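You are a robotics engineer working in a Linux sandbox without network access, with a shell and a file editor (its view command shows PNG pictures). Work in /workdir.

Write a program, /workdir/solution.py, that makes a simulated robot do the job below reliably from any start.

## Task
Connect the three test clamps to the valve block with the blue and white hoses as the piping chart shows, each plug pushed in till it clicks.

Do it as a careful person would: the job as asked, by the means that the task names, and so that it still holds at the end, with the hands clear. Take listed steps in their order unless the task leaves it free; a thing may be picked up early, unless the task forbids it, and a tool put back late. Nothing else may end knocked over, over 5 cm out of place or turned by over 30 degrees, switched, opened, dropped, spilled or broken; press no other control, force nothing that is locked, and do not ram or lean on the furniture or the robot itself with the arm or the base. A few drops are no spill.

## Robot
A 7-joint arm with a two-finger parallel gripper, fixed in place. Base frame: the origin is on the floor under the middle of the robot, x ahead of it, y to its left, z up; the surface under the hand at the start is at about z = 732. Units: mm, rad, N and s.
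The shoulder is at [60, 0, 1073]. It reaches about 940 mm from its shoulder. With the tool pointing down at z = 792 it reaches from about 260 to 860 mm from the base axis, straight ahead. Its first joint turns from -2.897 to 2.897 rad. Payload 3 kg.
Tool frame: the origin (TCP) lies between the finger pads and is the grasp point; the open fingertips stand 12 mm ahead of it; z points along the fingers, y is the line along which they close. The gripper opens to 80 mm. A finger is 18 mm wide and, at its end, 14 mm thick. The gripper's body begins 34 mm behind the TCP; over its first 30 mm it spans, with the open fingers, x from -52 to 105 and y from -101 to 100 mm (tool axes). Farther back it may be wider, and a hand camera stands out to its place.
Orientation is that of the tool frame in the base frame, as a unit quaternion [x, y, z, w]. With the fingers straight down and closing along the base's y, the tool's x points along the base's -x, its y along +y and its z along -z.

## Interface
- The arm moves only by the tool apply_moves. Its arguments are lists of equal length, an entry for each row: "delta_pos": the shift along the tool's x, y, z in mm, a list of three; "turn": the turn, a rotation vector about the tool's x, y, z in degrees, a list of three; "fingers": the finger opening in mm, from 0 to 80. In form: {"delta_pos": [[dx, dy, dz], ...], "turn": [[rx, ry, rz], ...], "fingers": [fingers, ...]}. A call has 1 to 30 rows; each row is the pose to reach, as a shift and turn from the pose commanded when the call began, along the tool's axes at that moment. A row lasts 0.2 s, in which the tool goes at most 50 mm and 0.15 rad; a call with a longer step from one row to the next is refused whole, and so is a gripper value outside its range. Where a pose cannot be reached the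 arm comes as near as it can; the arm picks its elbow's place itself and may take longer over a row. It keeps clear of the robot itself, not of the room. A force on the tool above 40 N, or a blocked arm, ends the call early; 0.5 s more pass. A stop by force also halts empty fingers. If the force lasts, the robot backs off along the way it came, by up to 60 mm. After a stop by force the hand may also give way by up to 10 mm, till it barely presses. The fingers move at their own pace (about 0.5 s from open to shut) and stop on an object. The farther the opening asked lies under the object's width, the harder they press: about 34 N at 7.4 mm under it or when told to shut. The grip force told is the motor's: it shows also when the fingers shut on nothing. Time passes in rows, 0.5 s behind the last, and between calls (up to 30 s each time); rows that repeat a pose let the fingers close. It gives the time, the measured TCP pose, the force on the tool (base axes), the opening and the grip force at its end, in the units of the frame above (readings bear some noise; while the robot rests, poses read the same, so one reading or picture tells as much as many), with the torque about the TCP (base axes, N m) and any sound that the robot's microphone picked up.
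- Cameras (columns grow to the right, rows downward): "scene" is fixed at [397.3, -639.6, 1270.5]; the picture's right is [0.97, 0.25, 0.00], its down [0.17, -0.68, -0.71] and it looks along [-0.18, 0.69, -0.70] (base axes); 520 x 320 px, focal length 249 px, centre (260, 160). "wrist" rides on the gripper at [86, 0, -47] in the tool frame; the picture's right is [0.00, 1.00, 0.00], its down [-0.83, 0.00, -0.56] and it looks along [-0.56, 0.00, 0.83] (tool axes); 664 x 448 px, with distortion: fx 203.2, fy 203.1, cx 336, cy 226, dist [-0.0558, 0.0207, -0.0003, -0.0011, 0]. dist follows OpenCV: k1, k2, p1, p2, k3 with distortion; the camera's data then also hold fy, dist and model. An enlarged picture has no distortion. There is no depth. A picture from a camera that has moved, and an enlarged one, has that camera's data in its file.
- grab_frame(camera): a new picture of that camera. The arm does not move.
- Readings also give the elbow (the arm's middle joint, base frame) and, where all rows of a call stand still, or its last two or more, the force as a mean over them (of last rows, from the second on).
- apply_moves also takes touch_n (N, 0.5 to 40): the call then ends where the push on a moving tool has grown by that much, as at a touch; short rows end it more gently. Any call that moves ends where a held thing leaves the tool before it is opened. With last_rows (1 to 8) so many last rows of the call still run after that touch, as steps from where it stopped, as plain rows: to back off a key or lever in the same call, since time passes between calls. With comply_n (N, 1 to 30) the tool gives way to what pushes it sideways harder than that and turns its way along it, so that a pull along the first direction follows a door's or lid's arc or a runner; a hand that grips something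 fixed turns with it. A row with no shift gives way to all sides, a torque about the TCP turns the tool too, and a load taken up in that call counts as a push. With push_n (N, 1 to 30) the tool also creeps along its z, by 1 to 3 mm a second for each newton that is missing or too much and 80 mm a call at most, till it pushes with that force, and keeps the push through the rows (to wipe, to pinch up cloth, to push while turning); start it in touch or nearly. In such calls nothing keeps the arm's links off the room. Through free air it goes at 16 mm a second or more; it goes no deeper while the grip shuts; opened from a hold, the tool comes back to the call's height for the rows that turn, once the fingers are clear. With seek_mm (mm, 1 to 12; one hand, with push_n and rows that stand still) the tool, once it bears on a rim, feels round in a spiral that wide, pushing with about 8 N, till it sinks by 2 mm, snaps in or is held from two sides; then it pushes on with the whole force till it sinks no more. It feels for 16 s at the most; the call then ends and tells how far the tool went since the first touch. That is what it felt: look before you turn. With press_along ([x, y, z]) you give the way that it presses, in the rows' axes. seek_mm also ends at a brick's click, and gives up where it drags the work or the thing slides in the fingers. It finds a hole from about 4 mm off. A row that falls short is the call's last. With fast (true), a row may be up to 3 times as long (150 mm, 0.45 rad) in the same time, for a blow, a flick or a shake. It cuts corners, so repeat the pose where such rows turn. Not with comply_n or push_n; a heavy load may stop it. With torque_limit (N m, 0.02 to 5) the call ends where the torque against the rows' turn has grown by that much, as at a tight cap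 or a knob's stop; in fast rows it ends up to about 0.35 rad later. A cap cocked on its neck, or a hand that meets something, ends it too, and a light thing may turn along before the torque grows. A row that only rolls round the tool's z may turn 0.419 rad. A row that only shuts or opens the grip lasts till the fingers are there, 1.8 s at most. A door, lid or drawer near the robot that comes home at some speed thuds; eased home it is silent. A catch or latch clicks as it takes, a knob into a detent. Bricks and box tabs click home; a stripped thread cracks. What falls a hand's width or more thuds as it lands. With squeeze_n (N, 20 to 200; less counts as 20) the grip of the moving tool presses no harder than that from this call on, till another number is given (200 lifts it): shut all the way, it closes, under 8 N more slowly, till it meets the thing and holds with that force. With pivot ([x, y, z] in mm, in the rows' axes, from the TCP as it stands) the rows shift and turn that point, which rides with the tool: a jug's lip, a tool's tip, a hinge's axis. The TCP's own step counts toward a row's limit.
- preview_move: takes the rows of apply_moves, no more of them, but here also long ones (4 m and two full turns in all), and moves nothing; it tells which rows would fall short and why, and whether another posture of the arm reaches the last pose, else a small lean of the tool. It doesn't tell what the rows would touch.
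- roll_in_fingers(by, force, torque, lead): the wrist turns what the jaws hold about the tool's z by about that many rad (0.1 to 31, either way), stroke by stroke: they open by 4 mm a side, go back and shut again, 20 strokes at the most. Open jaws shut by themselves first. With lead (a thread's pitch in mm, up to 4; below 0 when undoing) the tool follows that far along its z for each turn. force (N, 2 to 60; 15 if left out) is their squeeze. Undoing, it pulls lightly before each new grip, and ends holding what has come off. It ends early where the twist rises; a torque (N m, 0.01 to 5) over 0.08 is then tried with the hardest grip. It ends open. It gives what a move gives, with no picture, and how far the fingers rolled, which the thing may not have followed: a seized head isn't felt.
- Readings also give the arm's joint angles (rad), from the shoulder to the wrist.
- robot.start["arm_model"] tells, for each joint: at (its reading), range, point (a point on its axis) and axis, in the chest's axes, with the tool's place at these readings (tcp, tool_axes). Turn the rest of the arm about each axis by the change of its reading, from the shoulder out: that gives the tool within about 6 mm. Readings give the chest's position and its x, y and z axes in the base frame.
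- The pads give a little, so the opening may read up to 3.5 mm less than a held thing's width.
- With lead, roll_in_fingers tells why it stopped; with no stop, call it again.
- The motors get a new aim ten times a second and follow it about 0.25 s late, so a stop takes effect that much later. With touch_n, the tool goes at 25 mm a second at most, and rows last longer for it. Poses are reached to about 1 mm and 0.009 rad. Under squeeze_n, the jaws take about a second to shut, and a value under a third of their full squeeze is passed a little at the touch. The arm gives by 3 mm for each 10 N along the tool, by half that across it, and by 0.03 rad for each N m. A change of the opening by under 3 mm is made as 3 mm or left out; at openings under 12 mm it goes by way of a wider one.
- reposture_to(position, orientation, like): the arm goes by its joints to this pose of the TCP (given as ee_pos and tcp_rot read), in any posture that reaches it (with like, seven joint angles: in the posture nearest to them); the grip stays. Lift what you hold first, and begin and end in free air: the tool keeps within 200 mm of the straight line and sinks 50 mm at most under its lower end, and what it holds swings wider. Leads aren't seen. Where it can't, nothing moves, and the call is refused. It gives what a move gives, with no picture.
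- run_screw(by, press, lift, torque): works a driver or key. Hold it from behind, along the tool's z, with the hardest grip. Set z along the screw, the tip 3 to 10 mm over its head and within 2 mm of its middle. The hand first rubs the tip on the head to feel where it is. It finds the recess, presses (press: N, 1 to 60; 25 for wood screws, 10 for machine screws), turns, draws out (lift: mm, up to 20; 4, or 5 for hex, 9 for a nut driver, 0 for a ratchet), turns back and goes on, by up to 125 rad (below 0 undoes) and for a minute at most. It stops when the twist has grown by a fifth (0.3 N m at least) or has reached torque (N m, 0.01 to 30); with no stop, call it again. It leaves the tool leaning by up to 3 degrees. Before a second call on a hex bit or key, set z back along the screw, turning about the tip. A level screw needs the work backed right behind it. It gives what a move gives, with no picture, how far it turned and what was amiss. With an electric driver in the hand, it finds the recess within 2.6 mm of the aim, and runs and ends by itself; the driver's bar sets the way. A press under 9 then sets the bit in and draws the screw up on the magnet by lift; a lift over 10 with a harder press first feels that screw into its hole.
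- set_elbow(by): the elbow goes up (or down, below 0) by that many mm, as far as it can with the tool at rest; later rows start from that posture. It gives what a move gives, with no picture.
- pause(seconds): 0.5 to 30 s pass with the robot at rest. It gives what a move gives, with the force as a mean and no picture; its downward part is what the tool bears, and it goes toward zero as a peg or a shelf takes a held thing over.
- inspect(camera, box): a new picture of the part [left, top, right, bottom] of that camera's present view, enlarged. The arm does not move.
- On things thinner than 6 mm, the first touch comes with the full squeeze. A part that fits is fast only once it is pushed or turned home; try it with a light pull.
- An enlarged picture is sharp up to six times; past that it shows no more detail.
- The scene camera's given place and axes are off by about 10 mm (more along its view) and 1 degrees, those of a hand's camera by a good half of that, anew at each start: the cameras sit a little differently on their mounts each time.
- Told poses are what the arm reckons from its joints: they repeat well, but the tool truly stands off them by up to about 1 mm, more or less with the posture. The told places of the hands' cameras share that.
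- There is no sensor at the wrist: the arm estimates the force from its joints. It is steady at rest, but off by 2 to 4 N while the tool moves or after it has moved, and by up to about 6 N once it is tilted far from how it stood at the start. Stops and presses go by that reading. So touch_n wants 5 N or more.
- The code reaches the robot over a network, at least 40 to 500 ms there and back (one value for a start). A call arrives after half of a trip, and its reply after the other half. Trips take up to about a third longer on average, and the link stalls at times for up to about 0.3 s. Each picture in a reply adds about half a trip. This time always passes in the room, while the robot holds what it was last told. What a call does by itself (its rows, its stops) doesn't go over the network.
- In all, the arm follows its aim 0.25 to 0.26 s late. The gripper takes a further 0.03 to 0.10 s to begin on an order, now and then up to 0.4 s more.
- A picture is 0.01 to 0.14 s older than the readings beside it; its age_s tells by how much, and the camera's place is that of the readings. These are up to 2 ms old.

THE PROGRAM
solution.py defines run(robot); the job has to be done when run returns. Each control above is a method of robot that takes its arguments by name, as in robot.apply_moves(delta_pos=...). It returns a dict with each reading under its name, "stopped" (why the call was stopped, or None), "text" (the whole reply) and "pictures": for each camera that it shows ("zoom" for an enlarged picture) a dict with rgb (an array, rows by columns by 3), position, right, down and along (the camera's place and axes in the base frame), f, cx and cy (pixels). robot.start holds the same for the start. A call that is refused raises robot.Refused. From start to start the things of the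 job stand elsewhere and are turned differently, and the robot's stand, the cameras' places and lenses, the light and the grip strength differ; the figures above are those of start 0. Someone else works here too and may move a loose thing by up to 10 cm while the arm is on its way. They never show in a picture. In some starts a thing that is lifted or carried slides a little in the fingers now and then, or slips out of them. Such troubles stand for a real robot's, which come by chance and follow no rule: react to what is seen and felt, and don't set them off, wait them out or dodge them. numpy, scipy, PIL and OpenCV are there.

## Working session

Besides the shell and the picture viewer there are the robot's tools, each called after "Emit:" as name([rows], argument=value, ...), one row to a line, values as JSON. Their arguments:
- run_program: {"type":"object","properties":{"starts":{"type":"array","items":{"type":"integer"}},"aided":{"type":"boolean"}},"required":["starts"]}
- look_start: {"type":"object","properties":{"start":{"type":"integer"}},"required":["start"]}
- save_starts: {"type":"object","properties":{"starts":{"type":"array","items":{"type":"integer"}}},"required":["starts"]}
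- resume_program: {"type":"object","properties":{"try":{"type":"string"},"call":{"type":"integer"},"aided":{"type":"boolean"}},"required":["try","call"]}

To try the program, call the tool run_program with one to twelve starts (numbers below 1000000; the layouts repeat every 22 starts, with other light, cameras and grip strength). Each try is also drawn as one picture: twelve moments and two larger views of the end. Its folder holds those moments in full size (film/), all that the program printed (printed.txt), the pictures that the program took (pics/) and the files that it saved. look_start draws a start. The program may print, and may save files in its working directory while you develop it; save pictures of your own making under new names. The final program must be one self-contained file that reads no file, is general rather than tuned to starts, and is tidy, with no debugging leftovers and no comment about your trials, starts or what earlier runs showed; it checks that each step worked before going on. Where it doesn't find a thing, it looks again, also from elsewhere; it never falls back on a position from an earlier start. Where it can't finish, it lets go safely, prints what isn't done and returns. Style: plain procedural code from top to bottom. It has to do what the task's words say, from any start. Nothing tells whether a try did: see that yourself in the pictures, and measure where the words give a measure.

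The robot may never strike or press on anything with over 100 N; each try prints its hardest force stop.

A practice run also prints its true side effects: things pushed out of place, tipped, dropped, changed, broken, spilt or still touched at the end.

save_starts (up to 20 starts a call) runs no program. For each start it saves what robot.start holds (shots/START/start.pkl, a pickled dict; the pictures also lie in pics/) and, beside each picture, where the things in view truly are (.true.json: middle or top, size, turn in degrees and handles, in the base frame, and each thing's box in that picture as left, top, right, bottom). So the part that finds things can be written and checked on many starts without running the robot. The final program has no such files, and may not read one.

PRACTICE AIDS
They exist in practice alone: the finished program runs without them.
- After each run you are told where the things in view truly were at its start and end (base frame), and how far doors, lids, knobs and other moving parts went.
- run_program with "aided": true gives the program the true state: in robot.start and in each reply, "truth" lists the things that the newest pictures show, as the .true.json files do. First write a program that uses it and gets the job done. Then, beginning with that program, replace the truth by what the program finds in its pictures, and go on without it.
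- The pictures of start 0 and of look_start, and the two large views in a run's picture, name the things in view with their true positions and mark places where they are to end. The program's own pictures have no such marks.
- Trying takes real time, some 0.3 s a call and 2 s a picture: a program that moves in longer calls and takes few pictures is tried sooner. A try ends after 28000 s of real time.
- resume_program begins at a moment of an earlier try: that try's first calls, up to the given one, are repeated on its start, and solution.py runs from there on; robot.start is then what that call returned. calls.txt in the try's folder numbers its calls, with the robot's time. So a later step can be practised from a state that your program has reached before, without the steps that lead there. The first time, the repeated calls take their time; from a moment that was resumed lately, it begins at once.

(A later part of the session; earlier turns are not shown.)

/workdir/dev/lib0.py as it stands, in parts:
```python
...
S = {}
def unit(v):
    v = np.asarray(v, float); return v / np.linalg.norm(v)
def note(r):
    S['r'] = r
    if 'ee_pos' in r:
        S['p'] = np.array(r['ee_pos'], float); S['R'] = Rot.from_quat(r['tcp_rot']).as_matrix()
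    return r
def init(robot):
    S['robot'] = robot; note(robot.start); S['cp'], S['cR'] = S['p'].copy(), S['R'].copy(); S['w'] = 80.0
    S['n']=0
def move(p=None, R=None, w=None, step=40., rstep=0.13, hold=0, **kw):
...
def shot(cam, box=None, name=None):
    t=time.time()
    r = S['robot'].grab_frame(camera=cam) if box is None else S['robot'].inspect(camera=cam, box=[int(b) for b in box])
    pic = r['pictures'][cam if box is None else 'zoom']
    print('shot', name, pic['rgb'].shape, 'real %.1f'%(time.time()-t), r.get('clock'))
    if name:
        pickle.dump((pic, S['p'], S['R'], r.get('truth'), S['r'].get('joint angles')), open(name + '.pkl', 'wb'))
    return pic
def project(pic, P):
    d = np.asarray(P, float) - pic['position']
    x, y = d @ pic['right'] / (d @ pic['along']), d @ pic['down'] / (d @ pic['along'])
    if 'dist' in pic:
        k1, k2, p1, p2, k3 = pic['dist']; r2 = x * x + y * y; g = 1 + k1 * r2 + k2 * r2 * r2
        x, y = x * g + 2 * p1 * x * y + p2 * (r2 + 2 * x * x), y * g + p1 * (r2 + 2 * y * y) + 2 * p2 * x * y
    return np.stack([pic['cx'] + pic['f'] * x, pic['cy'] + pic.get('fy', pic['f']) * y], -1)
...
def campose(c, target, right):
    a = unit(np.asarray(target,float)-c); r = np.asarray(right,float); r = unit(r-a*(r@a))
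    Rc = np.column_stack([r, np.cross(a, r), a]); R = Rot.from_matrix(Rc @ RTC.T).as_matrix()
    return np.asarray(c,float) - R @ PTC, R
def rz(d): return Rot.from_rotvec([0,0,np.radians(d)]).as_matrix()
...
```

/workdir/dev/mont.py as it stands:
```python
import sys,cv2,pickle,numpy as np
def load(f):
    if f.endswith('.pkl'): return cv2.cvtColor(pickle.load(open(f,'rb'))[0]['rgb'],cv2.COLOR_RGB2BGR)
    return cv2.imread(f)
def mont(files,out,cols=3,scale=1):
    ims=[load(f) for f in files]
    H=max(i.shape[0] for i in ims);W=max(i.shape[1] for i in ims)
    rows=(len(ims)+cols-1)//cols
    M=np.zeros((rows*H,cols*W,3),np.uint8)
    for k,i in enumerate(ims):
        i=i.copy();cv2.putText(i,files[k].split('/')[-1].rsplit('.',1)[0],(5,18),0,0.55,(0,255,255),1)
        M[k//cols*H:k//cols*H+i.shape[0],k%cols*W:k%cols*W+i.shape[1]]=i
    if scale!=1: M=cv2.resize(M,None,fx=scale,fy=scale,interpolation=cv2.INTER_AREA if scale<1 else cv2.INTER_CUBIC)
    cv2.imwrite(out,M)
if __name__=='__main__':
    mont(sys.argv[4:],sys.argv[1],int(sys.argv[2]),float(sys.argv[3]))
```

Emit:
run_program(starts=[0], aided=true)

```text
start 0: the program ran to its end; ended at 37 s after 34 calls; force stops 0; side effects: white line b is still touched; picture: runs/006_start0/film.png
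truly, at the start (base frame, mm): blue test hose middle [443.0, 248.0, 724.0]; blue hose plug middle [557.0, 248.0, 728.0], turned 170.0 degrees; blue hose plug middle [549.0, 207.0, 728.0], turned 170.0 degrees; blue test hose middle [443.0, 411.0, 725.0]; blue hose plug middle [542.0, 467.0, 728.0], turned -162.0 degrees; blue hose plug middle [554.0, 429.0, 729.0], turned -62.0 degrees; blue test hose middle [706.0, -250.0, 729.0]; blue hose plug middle [807.0, -201.0, 728.0], turned 162.0 degrees; blue hose plug middle [793.0, -241.0, 728.0], turned 156.0 degrees; white test hose middle [575.0, 394.0, 724.0]; white hose plug middle [677.0, 344.0, 728.0], turned 144.0 degrees; white hose plug middle [652.0, 310.0, 728.0], turned 144.0 degrees; white test hose middle [579.0, -260.0, 724.0]; white hose plug middle [688.0, -227.0, 728.0], turned -172.0 degrees; white hose plug middle [692.0, -268.0, 728.0], turned -176.0 degrees; white test hose middle [641.0, -385.0, 724.0]
truly, at the end (base frame, mm): blue test hose middle [443.0, 248.0, 724.0]; blue hose plug middle [557.0, 248.0, 728.0], turned 170.0 degrees; blue hose plug middle [549.0, 207.0, 728.0], turned 170.0 degrees; blue test hose middle [443.0, 411.0, 725.0]; blue hose plug middle [542.0, 467.0, 728.0], turned -162.0 degrees; blue hose plug middle [554.0, 429.0, 729.0], turned -62.0 degrees; blue test hose middle [706.0, -250.0, 729.0]; blue hose plug middle [807.0, -201.0, 728.0], turned 162.0 degrees; blue hose plug middle [793.0, -241.0, 728.0], turned 156.0 degrees; white test hose middle [575.0, 394.0, 724.0]; white test hose middle [579.0, -260.0, 724.0]; white hose plug middle [688.0, -227.0, 728.0], turned -172.0 degrees; white hose plug middle [692.0, -268.0, 728.0], turned -176.0 degrees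; white test hose middle [390.0, -193.0, 912.0]; white hose plug middle [403.0, -222.0, 741.0], turned 86.0 degrees; white hose plug middle [472.0, -217.0, 965.0], turned -24.0 degrees
-2.1, 0.6, -3.1] w 35.6 q [-0.302, 0.801, -0.269, 1.616, 1.721, 0.368, 1.325] None []
[ 747. -426.  728.] [ 0.99 -0.17  0.  ]
move 3 real 0.7 clk 14.0 err [-0.54 -0.11  0.5 ] [0.34 0.02 0.07] F [-2.2, -0.2, -2.7] w 35.6 q [-0.346, 1.122, -0.258, 1.264, 1.682, 0.372, 1.419] None []
move 6 real 1.7 clk 15.8 err [-0.44 -0.31 -0.2 ] [ 0.18 -0.01  0.12] F [-2.1, 1.2, -2.3] w 35.6 q [-0.365, 1.203, -0.237, 1.192, 1.714, 0.36, 1.382] None []
shot p2 (448, 664, 3) real 1.1 None
move 5 real 1.9 clk 17.9 err [-0.44 -0.31 -0.1 ] [ 0.18 -0.01  0.12] F [-2.0, 1.1, -2.2] w 17.2 q [-0.365, 1.203, -0.237, 1.192, 1.714, 0.36, 1.382] None []
clock: 17.9
ee_pos: [743.6, -425.8, 735.9]
tcp_rot: [0.92, -0.079, 0.381, 0.031]
force: [-2.0, 1.1, -2.2]
mean force: [-1.99, 1.08, -2.21]
ft_torque: [-0.07, -0.53, -0.12]
gripper_width: 17.2
grip_force: 33.6
joint angles: [-0.365, 1.203, -0.237, 1.192, 1.714, 0.36, 1.382]
elbow: [355.9, -132.8, 1112.1]
joints allow a turn about the tool's z of: [0.698, -5.411]
chest position: [0.0, -0.1, 1073.1]
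chest axes: [[1.0, 0.0, 0.0], [0.0, 1.0, 0.0], [0.0, 0.0, 1.0]]
shot p3 (448, 664, 3) real 1.2 None
move 11 real 4.2 clk 21.0 err [ 0.46 -0.21  0.  ] [ 0.18 -0.01  0.12] F [-1.0, 1.3, -2.9] w 17.2 q [-0.319, 0.771, -0.304, 1.611, 1.618, 0.412, 1.41] None []
shot p4 (448, 664, 3) real 1.6 None
shot None (320, 520, 3) real 0.7 None
shot p4s (320, 520, 3) real 0.8 None
move 15 real 5.2 clk 25.2 err [-0.3  0.1  0.1] [ 0.18 -0.01  0.12] F [-2.3, 0.4, -4.2] w 17.2 q [-0.19, 0.075, -0.283, 2.311, 1.597, 0.229, 1.346] None []
shot p4b (448, 664, 3) real 1.3 None
shot None (320, 520, 3) real 1.0 None
shot p4bs (320, 520, 3) real 0.9 None
move 16 real 10.1 clk 32.3 err [ 0.1 -0.2  0.7] [ 0.04 -0.23  0.11] F [2.0, 1.5, -0.5] w 17.2 q [0.684, 1.377, -1.641, 1.749, 0.642, 1.937, 1.913] None []
shot p5 (448, 664, 3) real 2.0 None
shot None (320, 520, 3) real 1.0 None
shot p5s (320, 520, 3) real 1.0 None
move 16 real 2.3 clk 34.4 err [ -7.8 -80.1  73.7] [ 0.03  0.05 66.15] F [1.1, 0.9, 1.2] w 17.2 q [0.527, 1.724, -1.861, 1.651, 1.0, 2.405, 2.073] None []
shot p6 (448, 664, 3) real 1.6 None
shot None (320, 520, 3) real 0.9 None
shot p6s (320, 520, 3) real 0.8 None
move 7 real 1.8 clk 35.9 err [ -9.1 -80.2 132.3] [ 0.42 -0.11 66.11] F [1.1, 1.1, 1.1] w 17.2 q [0.531, 1.73, -1.848, 1.658, 1.007, 2.4, 2.072] None []
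shot p7 (448, 664, 3) real 1.4 None
shot p7z (447, 664, 3) real 1.9 None
shot None (320, 520, 3) real 0.7 None
shot p7s (320, 520, 3) real 0.7 None
```

```bash
cd /workdir; python3 dev/mont.py v/a.png 3 1 runs/006_start0/{prof,prof2,p3,p4,p4s,p4bs,p5,p5s,p6s}.pkl
```

```text
(no output)
```

View /workdir/v/a.png

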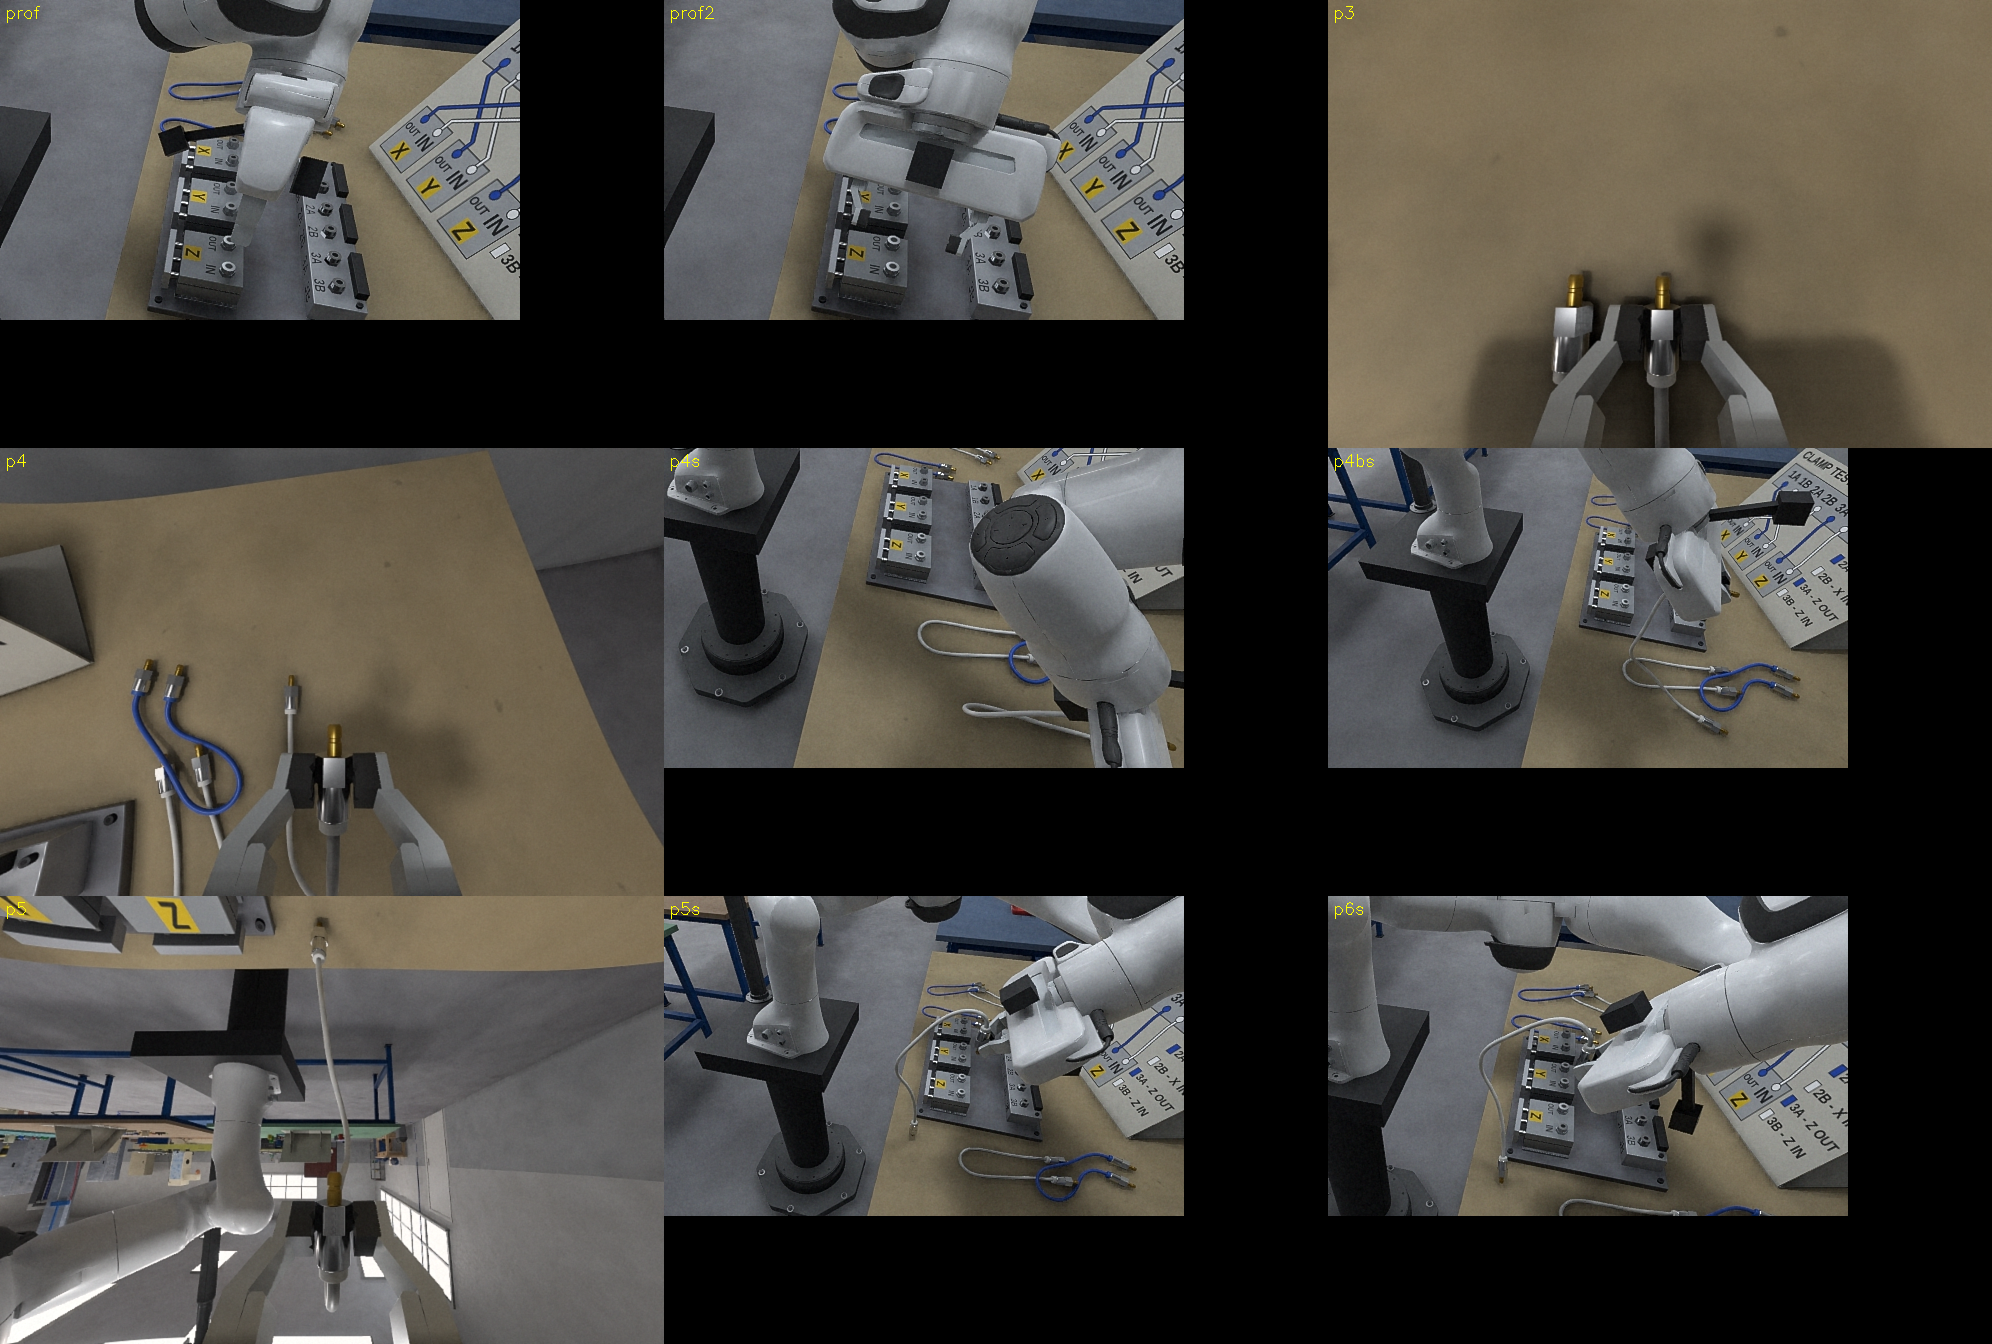

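```bash
cd /workdir; cat > dev/rect.py <<'E'
import pickle,numpy as np,cv2,sys
sys.path.insert(0,'dev')
from lib0 import *
out=[]
for f,ax in (('prof',0),('prof2',1)):
    pic,p,R,_,_=pickle.load(open(f'runs/006_start0/{f}.pkl','rb'))
    s=3
    a,b=np.meshgrid(np.arange(-130*s,140*s)/s,np.arange(-230*s,40*s)/s)
    P=p+a[...,None]*R[:,ax]+b[...,None]*R[:,2]
    uv=project(pic,P).astype(np.float32)-.5
    im=cv2.remap(pic['rgb'][...,::-1],uv[...,0],uv[...,1],cv2.INTER_CUBIC)
    im=np.clip(im.astype(float)**.7*6,0,255).astype(np.uint8)
    for x in range(-120,140,20): cv2.line(im,((x+130)*s,0),((x+130)*s,2000),(0,160,0),1);cv2.putText(im,str(x),((x+130)*s,12),0,.4,(0,255,255))
    for z in range(-220,40,20): cv2.line(im,(0,(z+230)*s),(2000,(z+230)*s),(0,160,0),1);cv2.putText(im,str(z),(0,(z+230)*s),0,.4,(0,255,255))
    out.append(im); print(np.linalg.norm(p-pic['position']))
cv2.imwrite('v/a.png',np.hstack(out))
E
python3 dev/rect.py
```

```text
580.9195985676504
580.5131006273674
```

View /workdir/v/a.png

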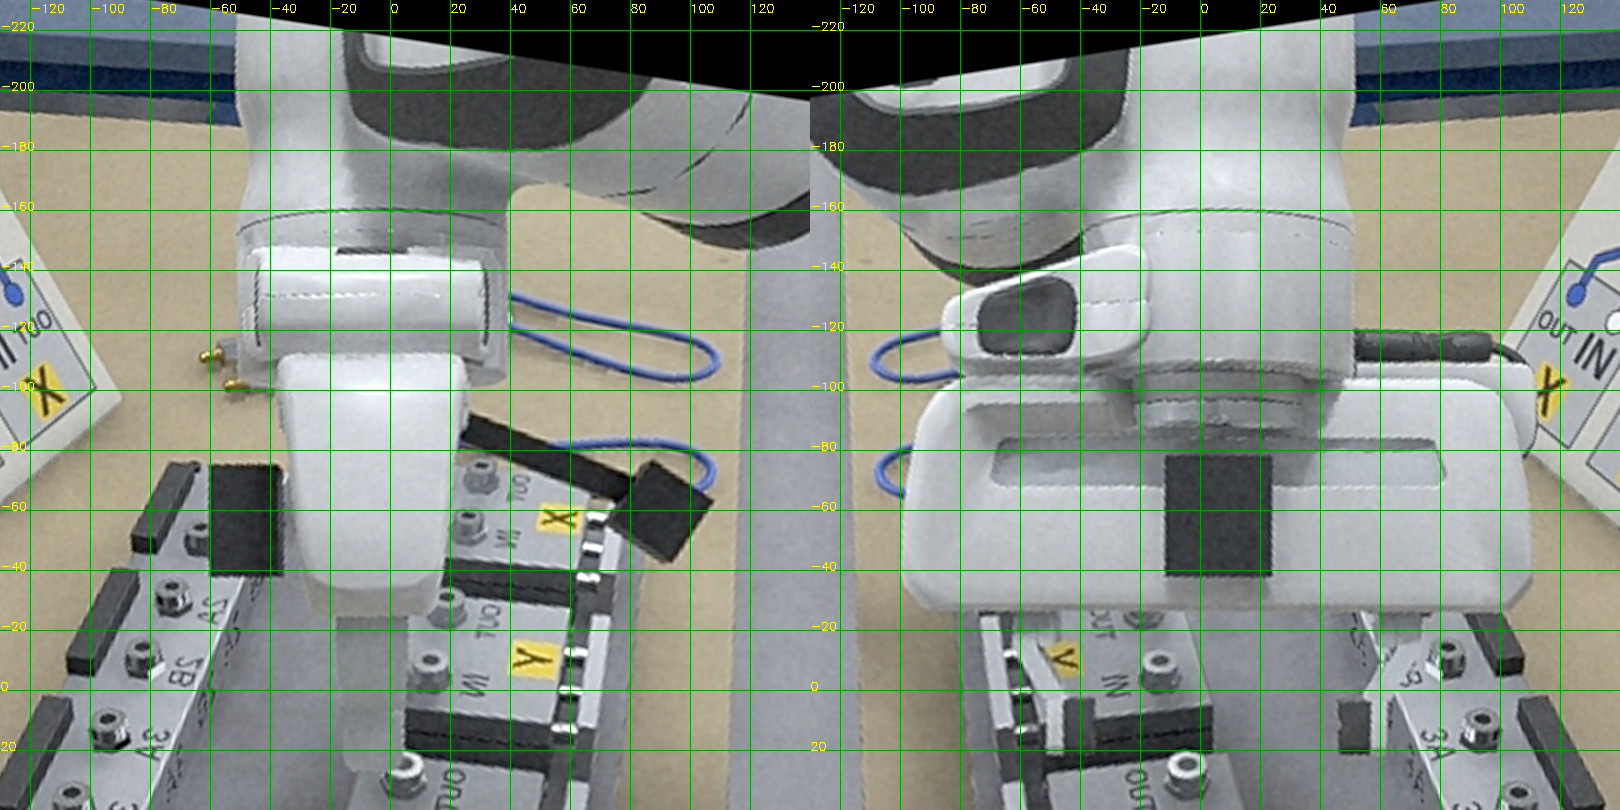

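```bash
cd /workdir; cat >> dev/lib0.py <<'E'
def skew(a): return np.array([[0,-a[2],a[1]],[a[2],0,-a[0]],[-a[1],a[0],0.]])
ARM={}
def load_arm(start):
    m=start['arm_model']; c=np.array(start['chest position'])
    ax=np.array([unit(a) for a in m['axis']])
    ARM.update(at=np.array(m['at']),lo=np.array(m['range'])[:,0],hi=np.array(m['range'])[:,1],pt=np.array(m['point'])+c,ax=ax,
       K=[skew(a) for a in ax],tcp=np.array(m['tcp'])+c,R=Rot.from_matrix(np.array(m['tool_axes']).T).as_matrix())
def fk(q):
    q=np.atleast_2d(q); n=len(q); R=np.tile(np.eye(3),(n,1,1)); t=np.zeros((n,3)); pts=[];axs=[]
    for j in range(7):
        pt=R@ARM['pt'][j]+t; pts.append(pt); axs.append(R@ARM['ax'][j])
        d=(q[:,j]-ARM['at'][j])[:,None,None]; K=ARM['K'][j]
        R=R@(np.eye(3)+np.sin(d)*K+(1-np.cos(d))*(K@K)); t=pt-R@ARM['pt'][j]
    return R@ARM['tcp']+t,R@ARM['R'],np.stack(pts,1),np.stack(axs,1)
def ik(p,R,q,iters=60,pull=0.):
    q=np.atleast_2d(q).astype(float).copy()
    for i in range(iters):
        a,Ra,pts,axs=fk(q)
        e=np.concatenate([(p-a)/300,Rot.from_matrix(R@Ra.transpose(0,2,1)).as_rotvec()],1)
        J=np.concatenate([np.cross(axs,a[:,None]-pts)/300,axs],2).transpose(0,2,1)
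        Ji=J.transpose(0,2,1)@np.linalg.inv(J@J.transpose(0,2,1)+1e-3*np.eye(6))
        dq=(Ji@e[...,None])[...,0]
        if pull and i<iters-10:
            g=np.zeros_like(q); g[:,2]=-q[:,2]*pull
            dq+=g-(Ji@J@g[...,None])[...,0]
        dq*=np.minimum(1,.4/np.maximum(1e-9,np.abs(dq).max(1)))[:,None]
        q=np.clip(q+dq,ARM['lo']+.1,ARM['hi']-.1)
    return q,np.linalg.norm(e,axis=1)
def repose(p,R,q):
    t=time.time();c=S['r']['clock']
    r=note(S['robot'].reposture_to(position=list(map(float,p)),orientation=Rot.from_matrix(R).as_quat().tolist(),like=list(map(float,q))))
    S['cp'],S['cR']=np.array(p,float),R
    print('repose real %.1f sim %.1f'%(time.time()-t,r['clock']-c),'err',S['p']-p,Rot.from_matrix(S['R'] @ R.T).as_rotvec(degrees=True),'dq',np.array(r['joint angles'])-q,'q',np.array(q),r['stopped'])
    return r
E
cat > dev/e4.py <<'E'
def run(robot):
    init(robot); load_arm(robot.start)
    t0=time.time(); print('start',time.ctime())
    move([S['p'][0],S['p'][1],1130])
    for k,az in enumerate((25,0,50)):
        p,R=campose(rz(az)@[440,0,1200.],rz(az)@[540,0,720],rz(az)@[0,1,0])
        q,e=ik(p,R,[np.radians(az),0,0,2,0,1,0],pull=.2)
        r=repose(p,R,q[0])
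        shot('wrist',name=f'hi{k}')
    print(r['text'])
    r=robot.preview_move(delta_pos=[[0,0,50],[0,0,100]],turn=[[0,0,90],[0,0,170]],fingers=[80,80]); print(r)
    print('end',time.ctime())
E
cat dev/lib0.py dev/e4.py > solution.py
```

```text
(no output)
```

Emit:
run_program(starts=[0,1,2,3,4,5,6,7,8,9,10,11], aided=true)

```text
start 0: the program ran to its end; ended at 10 s after 8 calls; force stops 0; side effects: none; picture: runs/007_start0/film.png
truly, at the start (base frame, mm): blue test hose middle [443.0, 248.0, 724.0]; blue hose plug middle [557.0, 248.0, 728.0], turned 170.0 degrees; blue hose plug middle [549.0, 207.0, 728.0], turned 170.0 degrees; blue test hose middle [443.0, 411.0, 725.0]; blue hose plug middle [542.0, 467.0, 728.0], turned -162.0 degrees; blue hose plug middle [554.0, 429.0, 729.0], turned -62.0 degrees; blue test hose middle [706.0, -250.0, 729.0]; blue hose plug middle [807.0, -201.0, 728.0], turned 162.0 degrees; blue hose plug middle [793.0, -241.0, 728.0], turned 156.0 degrees; white test hose middle [575.0, 394.0, 724.0]; white hose plug middle [677.0, 344.0, 728.0], turned 144.0 degrees; white hose plug middle [652.0, 310.0, 728.0], turned 144.0 degrees; white test hose middle [579.0, -260.0, 724.0]; white hose plug middle [688.0, -227.0, 728.0], turned -172.0 degrees; white hose plug middle [692.0, -268.0, 728.0], turned -176.0 degrees; white test hose middle [641.0, -385.0, 724.0]
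truly, at the end (base frame, mm): blue test hose middle [443.0, 248.0, 724.0]; blue hose plug middle [557.0, 248.0, 728.0], turned 170.0 degrees; blue hose plug middle [549.0, 207.0, 728.0], turned 170.0 degrees; blue test hose middle [443.0, 411.0, 725.0]; blue hose plug middle [542.0, 467.0, 728.0], turned -162.0 degrees; blue hose plug middle [554.0, 429.0, 729.0], turned -62.0 degrees; blue test hose middle [706.0, -250.0, 729.0]; blue hose plug middle [807.0, -201.0, 728.0], turned 162.0 degrees; blue hose plug middle [793.0, -241.0, 728.0], turned 156.0 degrees; white test hose middle [575.0, 394.0, 724.0]; white hose plug middle [677.0, 344.0, 728.0], turned 144.0 degrees; white hose plug middle [652.0, 310.0, 728.0], turned 144.0 degrees; white test hose middle [579.0, -260.0, 724.0]; white hose plug middle [688.0, -227.0, 728.0], turned -172.0 degrees; white hose plug middle [692.0, -268.0, 728.0], turned -176.0 degrees; white test hose middle [641.0, -385.0, 724.0]
 [526.0, 211.0, 728.0], [534.0, 253.0, 728.0]], 'top_z': 728.0}, {'name': 'blue hose plug', 'centre': [557.0, 248.0, 728.0], 'size': [16.0, 18.0, 45.0], 'yaw': 170.0, 'tilt': 90, 'foot_top_z': [720.0, 736.0]}, {'name': 'blue hose plug', 'centre': [549.0, 207.0, 728.0], 'size': [16.0, 18.0, 45.0], 'yaw': 170.0, 'tilt': 90, 'foot_top_z': [720.0, 736.0]}, {'name': 'blue test hose', 'centre': [443.0, 411.0, 725.0], 'corners': [[520.0, 459.0, 728.0], [372.0, 411.0, 723.0], [386.0, 369.0, 723.0], [532.0, 421.0, 729.0]], 'top_z': 729.0}, {'name': 'blue hose plug', 'centre': [542.0, 467.0, 728.0], 'size': [16.0, 18.0, 45.0], 'yaw': -162.0, 'tilt': 90, 'foot_top_z': [720.0, 736.0]}, {'name': 'blue hose plug', 'centre': [554.0, 429.0, 729.0], 'size': [16.0, 18.0, 45.0], 'yaw': -62.0, 'tilt': 89, 'foot_top_z':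 [719.0, 738.0]}, {'name': 'blue test hose', 'centre': [706.0, -250.0, 729.0], 'corners': [[778.0, -191.0, 728.0], [640.0, -281.0, 731.0], [658.0, -308.0, 726.0], [785.0, -194.0, 728.0]], 'top_z': 735.0}, {'name': 'blue hose plug', 'centre': [807.0, -201.0, 728.0], 'size': [16.0, 18.0, 45.0], 'yaw': 162.0, 'tilt': 90, 'foot_top_z': [720.0, 736.0]}, {'name': 'blue hose plug', 'centre': [793.0, -241.0, 728.0], 'size': [16.0, 18.0, 45.0], 'yaw': 156.0, 'tilt': 90, 'foot_top_z': [720.0, 736.0]}, {'name': 'white test hose', 'centre': [575.0, 394.0, 724.0], 'corners': [[534.0, 451.0, 723.0], [508.0, 416.0, 723.0], [634.0, 324.0, 728.0], [658.0, 358.0, 728.0]], 'top_z': 728.0}, {'name': 'white hose plug', 'centre': [677.0, 344.0, 728.0], 'size': [16.0, 18.0, 45.0], 'yaw': 144.0, 'tilt': 90, 'foot_top_z': [720.0, 736.0]}, {'name': 'white hose plug', 'centre': [652.0, 310.0, 728.0], 'size': [16.0, 18.0, 45.0], 'yaw': 144.0, 'tilt': 90, 'foot_top_z': [720.0, 736.0]}, {'name': 'white test hose', 'centre': [579.0, -260.0, 724.0], 'corners': [[664.0, -229.0, 728.0], [510.0, -246.0, 723.0], [515.0, -290.0, 723.0], [669.0, -271.0, 728.0]], 'top_z': 728.0}, {'name': 'white hose plug', 'centre': [688.0, -227.0, 728.0], 'size': [16.0, 18.0, 45.0], 'yaw': -172.0, 'tilt': 90, 'foot_top_z': [720.0, 736.0]}, {'name': 'white hose plug', 'centre': [692.0, -268.0, 728.0], 'size': [16.0, 18.0, 45.0], 'yaw': -176.0, 'tilt': 90, 'foot_top_z': [720.0, 736.0]}, {'name': 'white test hose', 'centre': [641.0, -385.0, 724.0], 'corners': [[579.0, -351.0, 723.0], [567.0, -388.0, 723.0], [724.0, -422.0, 728.0], [731.0, -380.0, 728.0]], 'top_z': 728.0}], 'pictures': {}}
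end Fri Dec 25 10:36:23 2026

start 1: the program ran to its end; ended at 11 s after 8 calls; force stops 0; side effects: none; picture: runs/007_start1/film.png
truly, at the start (base frame, mm): blue test hose middle [533.0, 273.0, 724.0]; blue hose plug middle [629.0, 323.0, 728.0], turned -152.0 degrees; blue hose plug middle [649.0, 286.0, 728.0], turned -153.0 degrees; blue test hose middle [666.0, 507.0, 724.0]; blue hose plug middle [779.0, 498.0, 728.0], turned 165.0 degrees; blue hose plug middle [768.0, 458.0, 728.0], turned 165.0 degrees; blue test hose middle [686.0, -237.0, 724.0]; blue hose plug middle [797.0, -261.0, 728.0], turned 157.0 degrees; blue hose plug middle [780.0, -300.0, 728.0], turned 157.0 degrees; white test hose middle [692.0, 374.0, 724.0]; white hose plug middle [805.0, 364.0, 728.0], turned 164.0 degrees; white hose plug middle [793.0, 323.0, 728.0], turned 164.0 degrees; white test hose middle [600.0, -161.0, 724.0]; white hose plug middle [717.0, -153.0, 728.0], turned 158.0 degrees; white hose plug middle [701.0, -192.0, 728.0], turned 156.0 degrees; white test hose middle [618.0, -323.0, 724.0]
truly, at the end (base frame, mm): blue test hose middle [533.0, 273.0, 724.0]; blue hose plug middle [629.0, 323.0, 728.0], turned -152.0 degrees; blue hose plug middle [649.0, 286.0, 728.0], turned -153.0 degrees; blue test hose middle [666.0, 507.0, 724.0]; blue hose plug middle [779.0, 498.0, 728.0], turned 165.0 degrees; blue hose plug middle [768.0, 458.0, 728.0], turned 165.0 degrees; blue test hose middle [686.0, -237.0, 724.0]; white test hose middle [692.0, 374.0, 724.0]; white hose plug middle [805.0, 364.0, 728.0], turned 164.0 degrees; white hose plug middle [793.0, 323.0, 728.0], turned 164.0 degrees; white test hose middle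 [600.0, -161.0, 724.0]; white hose plug middle [717.0, -153.0, 728.0], turned 158.0 degrees; white hose plug middle [701.0, -192.0, 728.0], turned 156.0 degrees; white test hose middle [618.0, -323.0, 724.0]; white hose plug middle [728.0, -354.0, 728.0], turned 153.0 degrees; white hose plug middle [709.0, -392.0, 728.0], turned 153.0 degrees
[470.0, 242.0, 723.0], [628.0, 275.0, 728.0]], 'top_z': 728.0}, {'name': 'blue hose plug', 'centre': [629.0, 323.0, 728.0], 'size': [16.0, 18.0, 45.0], 'yaw': -152.0, 'tilt': 90, 'foot_top_z': [720.0, 736.0]}, {'name': 'blue hose plug', 'centre': [649.0, 286.0, 728.0], 'size': [16.0, 18.0, 45.0], 'yaw': -153.0, 'tilt': 90, 'foot_top_z': [720.0, 736.0]}, {'name': 'blue test hose', 'centre': [666.0, 507.0, 724.0], 'corners': [[606.0, 545.0, 723.0], [595.0, 503.0, 723.0], [746.0, 464.0, 728.0], [756.0, 504.0, 728.0]], 'top_z': 728.0}, {'name': 'blue hose plug', 'centre': [779.0, 498.0, 728.0], 'size': [16.0, 18.0, 45.0], 'yaw': 165.0, 'tilt': 90, 'foot_top_z': [720.0, 736.0]}, {'name': 'blue hose plug', 'centre': [768.0, 458.0, 728.0], 'size': [16.0, 18.0, 45.0], 'yaw': 165.0, 'tilt': 90, 'foot_top_z': [720.0, 736.0]}, {'name': 'blue test hose', 'centre': [686.0, -237.0, 724.0], 'corners': [[633.0, -190.0, 723.0], [613.0, -224.0, 723.0], [759.0, -291.0, 728.0], [775.0, -252.0, 728.0]], 'top_z': 728.0}, {'name': 'white test hose', 'centre': [692.0, 374.0, 724.0], 'corners': [[627.0, 410.0, 723.0], [621.0, 371.0, 723.0], [771.0, 330.0, 728.0], [782.0, 370.0, 728.0]], 'top_z': 728.0}, {'name': 'white hose plug', 'centre': [805.0, 364.0, 728.0], 'size': [16.0, 18.0, 45.0], 'yaw': 164.0, 'tilt': 90, 'foot_top_z': [720.0, 736.0]}, {'name': 'white hose plug', 'centre': [793.0, 323.0, 728.0], 'size': [16.0, 18.0, 45.0], 'yaw': 164.0, 'tilt':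 90, 'foot_top_z': [720.0, 736.0]}, {'name': 'white test hose', 'centre': [600.0, -161.0, 724.0], 'corners': [[695.0, -144.0, 728.0], [528.0, -150.0, 723.0], [527.0, -183.0, 723.0], [679.0, -183.0, 728.0]], 'top_z': 728.0}, {'name': 'white hose plug', 'centre': [717.0, -153.0, 728.0], 'size': [16.0, 18.0, 45.0], 'yaw': 158.0, 'tilt': 90, 'foot_top_z': [720.0, 736.0]}, {'name': 'white hose plug', 'centre': [701.0, -192.0, 728.0], 'size': [16.0, 18.0, 45.0], 'yaw': 156.0, 'tilt': 90, 'foot_top_z': [720.0, 736.0]}, {'name': 'white test hose', 'centre': [618.0, -323.0, 724.0], 'corners': [[568.0, -274.0, 723.0], [549.0, -312.0, 723.0], [688.0, -381.0, 728.0], [707.0, -344.0, 728.0]], 'top_z': 728.0}, {'name': 'white hose plug', 'centre': [728.0, -354.0, 728.0], 'size': [16.0, 18.0, 45.0], 'yaw': 153.0, 'tilt': 90, 'foot_top_z': [720.0, 736.0]}, {'name': 'white hose plug', 'centre': [709.0, -392.0, 728.0], 'size': [16.0, 18.0, 45.0], 'yaw': 153.0, 'tilt': 90, 'foot_top_z': [720.0, 736.0]}], 'pictures': {}}
end Fri Dec 25 10:36:19 2026

start 2: the program ran to its end; ended at 9 s after 8 calls; force stops 0; side effects: none; picture: runs/007_start2/film.png
truly, at the start (base frame, mm): blue test hose middle [175.0, 673.0, 732.0]; blue hose plug middle [258.0, 747.0, 728.0], turned -149.0 degrees; blue hose plug middle [280.0, 711.0, 728.0], turned -150.0 degrees; blue test hose middle [152.0, 751.0, 724.0]; blue test hose middle [519.0, 193.0, 724.0]; blue hose plug middle [573.0, 293.0, 728.0], turned -129.0 degrees; blue hose plug middle [605.0, 267.0, 728.0], turned -130.0 degrees; white test hose middle [108.0, 609.0, 724.0]; white test hose middle [394.0, 218.0, 724.0]; white hose plug middle [481.0, 294.0, 728.0], turned -157.0 degrees; white hose plug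 middle [498.0, 255.0, 728.0], turned -157.0 degrees; white test hose middle [611.0, 225.0, 724.0]; white hose plug middle [688.0, 313.0, 728.0], turned -165.0 degrees; white hose plug middle [698.0, 272.0, 728.0], turned -168.0 degrees; piping chart middle [565.0, 561.0, 853.0], turned -37.0 degrees
truly, at the end (base frame, mm): blue test hose middle [175.0, 673.0, 732.0]; blue hose plug middle [280.0, 711.0, 728.0], turned -150.0 degrees; blue test hose middle [152.0, 751.0, 724.0]; blue test hose middle [519.0, 193.0, 724.0]; blue hose plug middle [573.0, 293.0, 728.0], turned -129.0 degrees; blue hose plug middle [605.0, 267.0, 728.0], turned -130.0 degrees; white test hose middle [108.0, 609.0, 724.0]; white hose plug middle [166.0, 706.0, 728.0], turned -132.0 degrees; white hose plug middle [197.0, 678.0, 728.0], turned -131.0 degrees; white test hose middle [394.0, 218.0, 724.0]; white hose plug middle [481.0, 294.0, 728.0], turned -157.0 degrees; white hose plug middle [498.0, 255.0, 728.0], turned -157.0 degrees; white test hose middle [611.0, 225.0, 724.0]; white hose plug middle [688.0, 313.0, 728.0], turned -165.0 degrees; white hose plug middle [698.0, 272.0, 728.0], turned -168.0 degrees; piping chart middle [565.0, 561.0, 853.0], turned -37.0 degrees
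620.0, 731.0], [260.0, 699.0, 728.0], [238.0, 735.0, 728.0]], 'top_z': 741.0}, {'name': 'blue hose plug', 'centre': [280.0, 711.0, 728.0], 'size': [16.0, 18.0, 45.0], 'yaw': -150.0, 'tilt': 90, 'foot_top_z': [720.0, 736.0]}, {'name': 'blue test hose', 'centre': [152.0, 751.0, 724.0], 'corners': [[85.0, 719.0, 723.0], [113.0, 692.0, 723.0], [234.0, 789.0, 728.0], [208.0, 822.0, 728.0]], 'top_z': 728.0}, {'name': 'blue test hose', 'centre': [519.0, 193.0, 724.0], 'corners': [[558.0, 275.0, 728.0], [460.0, 155.0, 723.0], [493.0, 127.0, 723.0], [591.0, 248.0, 728.0]], 'top_z': 728.0}, {'name': 'blue hose plug', 'centre': [573.0, 293.0, 728.0], 'size': [16.0, 18.0, 45.0], 'yaw': -129.0, 'tilt': 90, 'foot_top_z': [720.0, 736.0]}, {'name': 'blue hose plug', 'centre': [605.0, 267.0, 728.0], 'size': [16.0, 18.0, 45.0], 'yaw': -130.0, 'tilt': 90, 'foot_top_z': [720.0, 736.0]}, {'name': 'white test hose', 'centre': [108.0, 609.0, 724.0], 'corners': [[150.0, 688.0, 728.0], [47.0, 573.0, 723.0], [79.0, 544.0, 723.0], [182.0, 660.0, 728.0]], 'top_z': 728.0}, {'name': 'white hose plug', 'centre': [166.0, 706.0, 728.0], 'size': [16.0, 18.0, 45.0], 'yaw': -132.0, 'tilt': 90, 'foot_top_z': [720.0, 736.0]}, {'name': 'white hose plug', 'centre': [197.0, 678.0, 728.0], 'size': [16.0, 18.0, 45.0], 'yaw': -131.0, 'tilt': 90, 'foot_top_z': [720.0, 736.0]}, {'name': 'white test hose', 'centre': [394.0, 218.0, 724.0], 'corners': [[326.0, 194.0, 723.0], [348.0, 162.0, 723.0], [476.0, 246.0, 728.0], [460.0, 285.0, 728.0]], 'top_z': 728.0}, {'name': 'white hose plug', 'centre': [481.0, 294.0, 728.0], 'size': [16.0, 18.0, 45.0], 'yaw': -157.0, 'tilt': 90, 'foot_top_z': [720.0, 736.0]}, {'name': 'white hose plug', 'centre': [498.0, 255.0, 728.0], 'size': [16.0, 18.0, 45.0], 'yaw': -157.0, 'tilt': 90,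 'foot_top_z': [720.0, 736.0]}, {'name': 'white test hose', 'centre': [611.0, 225.0, 724.0], 'corners': [[665.0, 307.0, 728.0], [558.0, 173.0, 723.0], [585.0, 155.0, 723.0], [675.0, 266.0, 728.0]], 'top_z': 728.0}, {'name': 'white hose plug', 'centre': [688.0, 313.0, 728.0], 'size': [16.0, 18.0, 45.0], 'yaw': -165.0, 'tilt': 90, 'foot_top_z': [720.0, 736.0]}, {'name': 'white hose plug', 'centre': [698.0, 272.0, 728.0], 'size': [16.0, 18.0, 45.0], 'yaw': -168.0, 'tilt': 90, 'foot_top_z': [720.0, 736.0]}, {'name': 'piping chart', 'centre': [565.0, 561.0, 853.0], 'size': [420.0, 193.0, 265.0], 'yaw': -37.0, 'tilt': 0, 'foot_top_z': [720.0, 985.0]}], 'pictures': {}}
end Fri Dec 25 10:36:03 2026

start 3: the program ran to its end; ended at 10 s after 8 calls; force stops 0; side effects: none; picture: runs/007_start3/film.png
truly, at the start (base frame, mm): blue test hose middle [317.0, 574.0, 724.0]; blue hose plug middle [376.0, 669.0, 728.0], turned -138.0 degrees; blue hose plug middle [409.0, 643.0, 728.0], turned -131.0 degrees; blue test hose middle [60.0, 648.0, 724.0]; blue hose plug middle [143.0, 726.0, 728.0], turned -148.0 degrees; blue hose plug middle [165.0, 690.0, 728.0], turned -148.0 degrees; blue test hose middle [653.0, 98.0, 724.0]; blue hose plug middle [712.0, 195.0, 728.0], turned -132.0 degrees; blue hose plug middle [743.0, 167.0, 728.0], turned -132.0 degrees; white test hose middle [274.0, 519.0, 728.0]; white hose plug middle [348.0, 608.0, 728.0], turned -32.0 degrees; white hose plug middle [371.0, 574.0, 728.0], turned 40.0 degrees; white test hose middle [558.0, 168.0, 724.0]; white hose plug middle [632.0, 253.0, 728.0], turned -142.0 degrees; white hose plug middle [658.0, 220.0, 728.0], turned -142.0 degrees; white test hose middle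 [743.0, -32.0, 724.0]
truly, at the end (base frame, mm): blue test hose middle [317.0, 574.0, 724.0]; blue hose plug middle [376.0, 669.0, 728.0], turned -138.0 degrees; blue hose plug middle [409.0, 643.0, 728.0], turned -131.0 degrees; blue test hose middle [60.0, 648.0, 724.0]; blue hose plug middle [143.0, 726.0, 728.0], turned -148.0 degrees; blue hose plug middle [165.0, 690.0, 728.0], turned -148.0 degrees; blue test hose middle [653.0, 98.0, 724.0]; blue hose plug middle [712.0, 195.0, 728.0], turned -132.0 degrees; blue hose plug middle [743.0, 167.0, 728.0], turned -132.0 degrees; white test hose middle [274.0, 519.0, 728.0]; white hose plug middle [348.0, 608.0, 728.0], turned -32.0 degrees; white hose plug middle [371.0, 574.0, 728.0], turned 40.0 degrees; white test hose middle [558.0, 168.0, 724.0]; white hose plug middle [632.0, 253.0, 728.0], turned -142.0 degrees; white hose plug middle [658.0, 220.0, 728.0], turned -142.0 degrees; white test hose middle [743.0, -32.0, 724.0]
[257.0, 538.0, 723.0], [291.0, 510.0, 723.0], [394.0, 625.0, 728.0]], 'top_z': 728.0}, {'name': 'blue hose plug', 'centre': [376.0, 669.0, 728.0], 'size': [16.0, 18.0, 45.0], 'yaw': -138.0, 'tilt': 90, 'foot_top_z': [720.0, 736.0]}, {'name': 'blue hose plug', 'centre': [409.0, 643.0, 728.0], 'size': [16.0, 18.0, 45.0], 'yaw': -131.0, 'tilt': 90, 'foot_top_z': [720.0, 736.0]}, {'name': 'blue test hose', 'centre': [60.0, 648.0, 724.0], 'corners': [[-8.0, 631.0, 723.0], [15.0, 594.0, 723.0], [146.0, 678.0, 728.0], [123.0, 713.0, 728.0]], 'top_z': 728.0}, {'name': 'blue hose plug', 'centre': [143.0, 726.0, 728.0], 'size': [16.0, 18.0, 45.0], 'yaw': -148.0, 'tilt': 90, 'foot_top_z': [720.0, 736.0]}, {'name': 'blue hose plug', 'centre': [165.0, 690.0, 728.0], 'size': [16.0, 18.0, 45.0],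 'yaw': -148.0, 'tilt': 90, 'foot_top_z': [720.0, 736.0]}, {'name': 'blue test hose', 'centre': [653.0, 98.0, 724.0], 'corners': [[696.0, 177.0, 728.0], [592.0, 63.0, 723.0], [624.0, 34.0, 723.0], [727.0, 149.0, 728.0]], 'top_z': 728.0}, {'name': 'blue hose plug', 'centre': [712.0, 195.0, 728.0], 'size': [16.0, 18.0, 45.0], 'yaw': -132.0, 'tilt': 90, 'foot_top_z': [720.0, 736.0]}, {'name': 'blue hose plug', 'centre': [743.0, 167.0, 728.0], 'size': [16.0, 18.0, 45.0], 'yaw': -132.0, 'tilt': 90, 'foot_top_z': [720.0, 736.0]}, {'name': 'white test hose', 'centre': [274.0, 519.0, 728.0], 'corners': [[209.0, 494.0, 728.0], [234.0, 459.0, 725.0], [353.0, 559.0, 729.0], [330.0, 592.0, 728.0]], 'top_z': 730.0}, {'name': 'white hose plug', 'centre': [348.0, 608.0, 728.0], 'size': [16.0, 18.0, 45.0], 'yaw': -32.0, 'tilt': 90, 'foot_top_z': [720.0, 736.0]}, {'name': 'white hose plug', 'centre': [371.0, 574.0, 728.0], 'size': [16.0, 18.0, 45.0], 'yaw': 40.0, 'tilt': 88, 'foot_top_z': [719.0, 737.0]}, {'name': 'white test hose', 'centre': [558.0, 168.0, 724.0], 'corners': [[491.0, 136.0, 723.0], [518.0, 109.0, 723.0], [640.0, 206.0, 728.0], [614.0, 239.0, 728.0]], 'top_z': 728.0}, {'name': 'white hose plug', 'centre': [632.0, 253.0, 728.0], 'size': [16.0, 18.0, 45.0], 'yaw': -142.0, 'tilt': 90, 'foot_top_z': [720.0, 736.0]}, {'name': 'white hose plug', 'centre': [658.0, 220.0, 728.0], 'size': [16.0, 18.0, 45.0], 'yaw': -142.0, 'tilt': 90, 'foot_top_z': [720.0, 736.0]}, {'name': 'white test hose', 'centre': [743.0, -32.0, 724.0], 'corners': [[760.0, 57.0, 728.0], [696.0, -84.0, 723.0], [735.0, -102.0, 723.0], [798.0, 40.0, 728.0]], 'top_z': 728.0}], 'pictures': {}}
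end Fri Dec 25 10:36:02 2026

start 4: the program ran to its end; ended at 11 s after 8 calls; force stops 0; side effects: none; picture: runs/007_start4/film.png
truly, at the start (base frame, mm): blue test hose middle [420.0, 295.0, 724.0]; blue hose plug middle [531.0, 320.0, 728.0], turned -178.0 degrees; blue hose plug middle [532.0, 278.0, 728.0], turned -178.0 degrees; blue test hose middle [282.0, 491.0, 724.0]; blue hose plug middle [396.0, 483.0, 728.0], turned 165.0 degrees; blue hose plug middle [385.0, 442.0, 728.0], turned 165.0 degrees; blue test hose middle [394.0, -277.0, 724.0]; blue hose plug middle [507.0, -263.0, 728.0], turned 177.0 degrees; blue hose plug middle [505.0, -305.0, 728.0], turned 177.0 degrees; white test hose middle [493.0, 380.0, 724.0]; white hose plug middle [607.0, 384.0, 728.0], turned 171.0 degrees; white hose plug middle [600.0, 342.0, 728.0], turned 171.0 degrees; white test hose middle [317.0, -169.0, 724.0]; white hose plug middle [434.0, -177.0, 728.0], turned 152.0 degrees; white hose plug middle [414.0, -213.0, 728.0], turned 151.0 degrees; white test hose middle [390.0, -410.0, 724.0]
truly, at the end (base frame, mm): blue test hose middle [420.0, 295.0, 724.0]; blue hose plug middle [531.0, 320.0, 728.0], turned -178.0 degrees; blue hose plug middle [532.0, 278.0, 728.0], turned -178.0 degrees; blue test hose middle [282.0, 491.0, 724.0]; blue hose plug middle [396.0, 483.0, 728.0], turned 165.0 degrees; blue hose plug middle [385.0, 442.0, 728.0], turned 165.0 degrees; blue test hose middle [394.0, -277.0, 724.0]; blue hose plug middle [507.0, -263.0, 728.0], turned 177.0 degrees; blue hose plug middle [505.0, -305.0, 728.0], turned 177.0 degrees; white test hose middle [493.0, 380.0, 724.0]; white hose plug middle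 [607.0, 384.0, 728.0], turned 171.0 degrees; white hose plug middle [600.0, 342.0, 728.0], turned 171.0 degrees; white test hose middle [317.0, -169.0, 724.0]; white hose plug middle [434.0, -177.0, 728.0], turned 152.0 degrees; white hose plug middle [414.0, -213.0, 728.0], turned 151.0 degrees; white test hose middle [390.0, -410.0, 724.0]
, [354.0, 271.0, 723.0], [509.0, 277.0, 728.0]], 'top_z': 728.0}, {'name': 'blue hose plug', 'centre': [531.0, 320.0, 728.0], 'size': [16.0, 18.0, 45.0], 'yaw': -178.0, 'tilt': 90, 'foot_top_z': [720.0, 736.0]}, {'name': 'blue hose plug', 'centre': [532.0, 278.0, 728.0], 'size': [16.0, 18.0, 45.0], 'yaw': -178.0, 'tilt': 90, 'foot_top_z': [720.0, 736.0]}, {'name': 'blue test hose', 'centre': [282.0, 491.0, 724.0], 'corners': [[223.0, 529.0, 723.0], [212.0, 487.0, 723.0], [362.0, 448.0, 728.0], [373.0, 489.0, 728.0]], 'top_z': 728.0}, {'name': 'blue hose plug', 'centre': [396.0, 483.0, 728.0], 'size': [16.0, 18.0, 45.0], 'yaw': 165.0, 'tilt': 90, 'foot_top_z': [720.0, 736.0]}, {'name': 'blue hose plug', 'centre': [385.0, 442.0, 728.0], 'size': [16.0, 18.0, 45.0], 'yaw': 165.0, 'tilt': 90, 'foot_top_z': [720.0, 736.0]}, {'name': 'blue test hose', 'centre': [394.0, -277.0, 724.0], 'corners': [[329.0, -251.0, 723.0], [326.0, -295.0, 723.0], [481.0, -303.0, 728.0], [484.0, -261.0, 728.0]], 'top_z': 728.0}, {'name': 'blue hose plug', 'centre': [507.0, -263.0, 728.0], 'size': [16.0, 18.0, 45.0], 'yaw': 177.0, 'tilt': 90, 'foot_top_z': [720.0, 736.0]}, {'name': 'blue hose plug', 'centre': [505.0, -305.0, 728.0], 'size': [16.0, 18.0, 45.0], 'yaw': 177.0, 'tilt': 90, 'foot_top_z': [720.0, 736.0]}, {'name': 'white test hose', 'centre': [493.0, 380.0, 724.0], 'corners': [[430.0, 412.0, 723.0], [423.0, 370.0, 723.0], [577.0, 346.0, 728.0], [583.0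, 387.0, 728.0]], 'top_z': 728.0}, {'name': 'white hose plug', 'centre': [607.0, 384.0, 728.0], 'size': [16.0, 18.0, 45.0], 'yaw': 171.0, 'tilt': 90, 'foot_top_z': [720.0, 736.0]}, {'name': 'white hose plug', 'centre': [600.0, 342.0, 728.0], 'size': [16.0, 18.0, 45.0], 'yaw': 171.0, 'tilt': 90, 'foot_top_z': [720.0, 736.0]}, {'name': 'white test hose', 'centre': [317.0, -169.0, 724.0], 'corners': [[248.0, -147.0, 723.0], [247.0, -186.0, 723.0], [393.0, -202.0, 728.0], [413.0, -165.0, 728.0]], 'top_z': 728.0}, {'name': 'white hose plug', 'centre': [434.0, -177.0, 728.0], 'size': [16.0, 18.0, 45.0], 'yaw': 152.0, 'tilt': 90, 'foot_top_z': [720.0, 736.0]}, {'name': 'white hose plug', 'centre': [414.0, -213.0, 728.0], 'size': [16.0, 18.0, 45.0], 'yaw': 151.0, 'tilt': 90, 'foot_top_z': [720.0, 736.0]}, {'name': 'white test hose', 'centre': [390.0, -410.0, 724.0], 'corners': [[324.0, -386.0, 723.0], [317.0, -424.0, 723.0], [477.0, -435.0, 728.0], [479.0, -393.0, 728.0]], 'top_z': 728.0}], 'pictures': {}}
end Fri Dec 25 10:35:46 2026

start 5: the program ran to its end; ended at 10 s after 8 calls; force stops 0; side effects: none; picture: runs/007_start5/film.png
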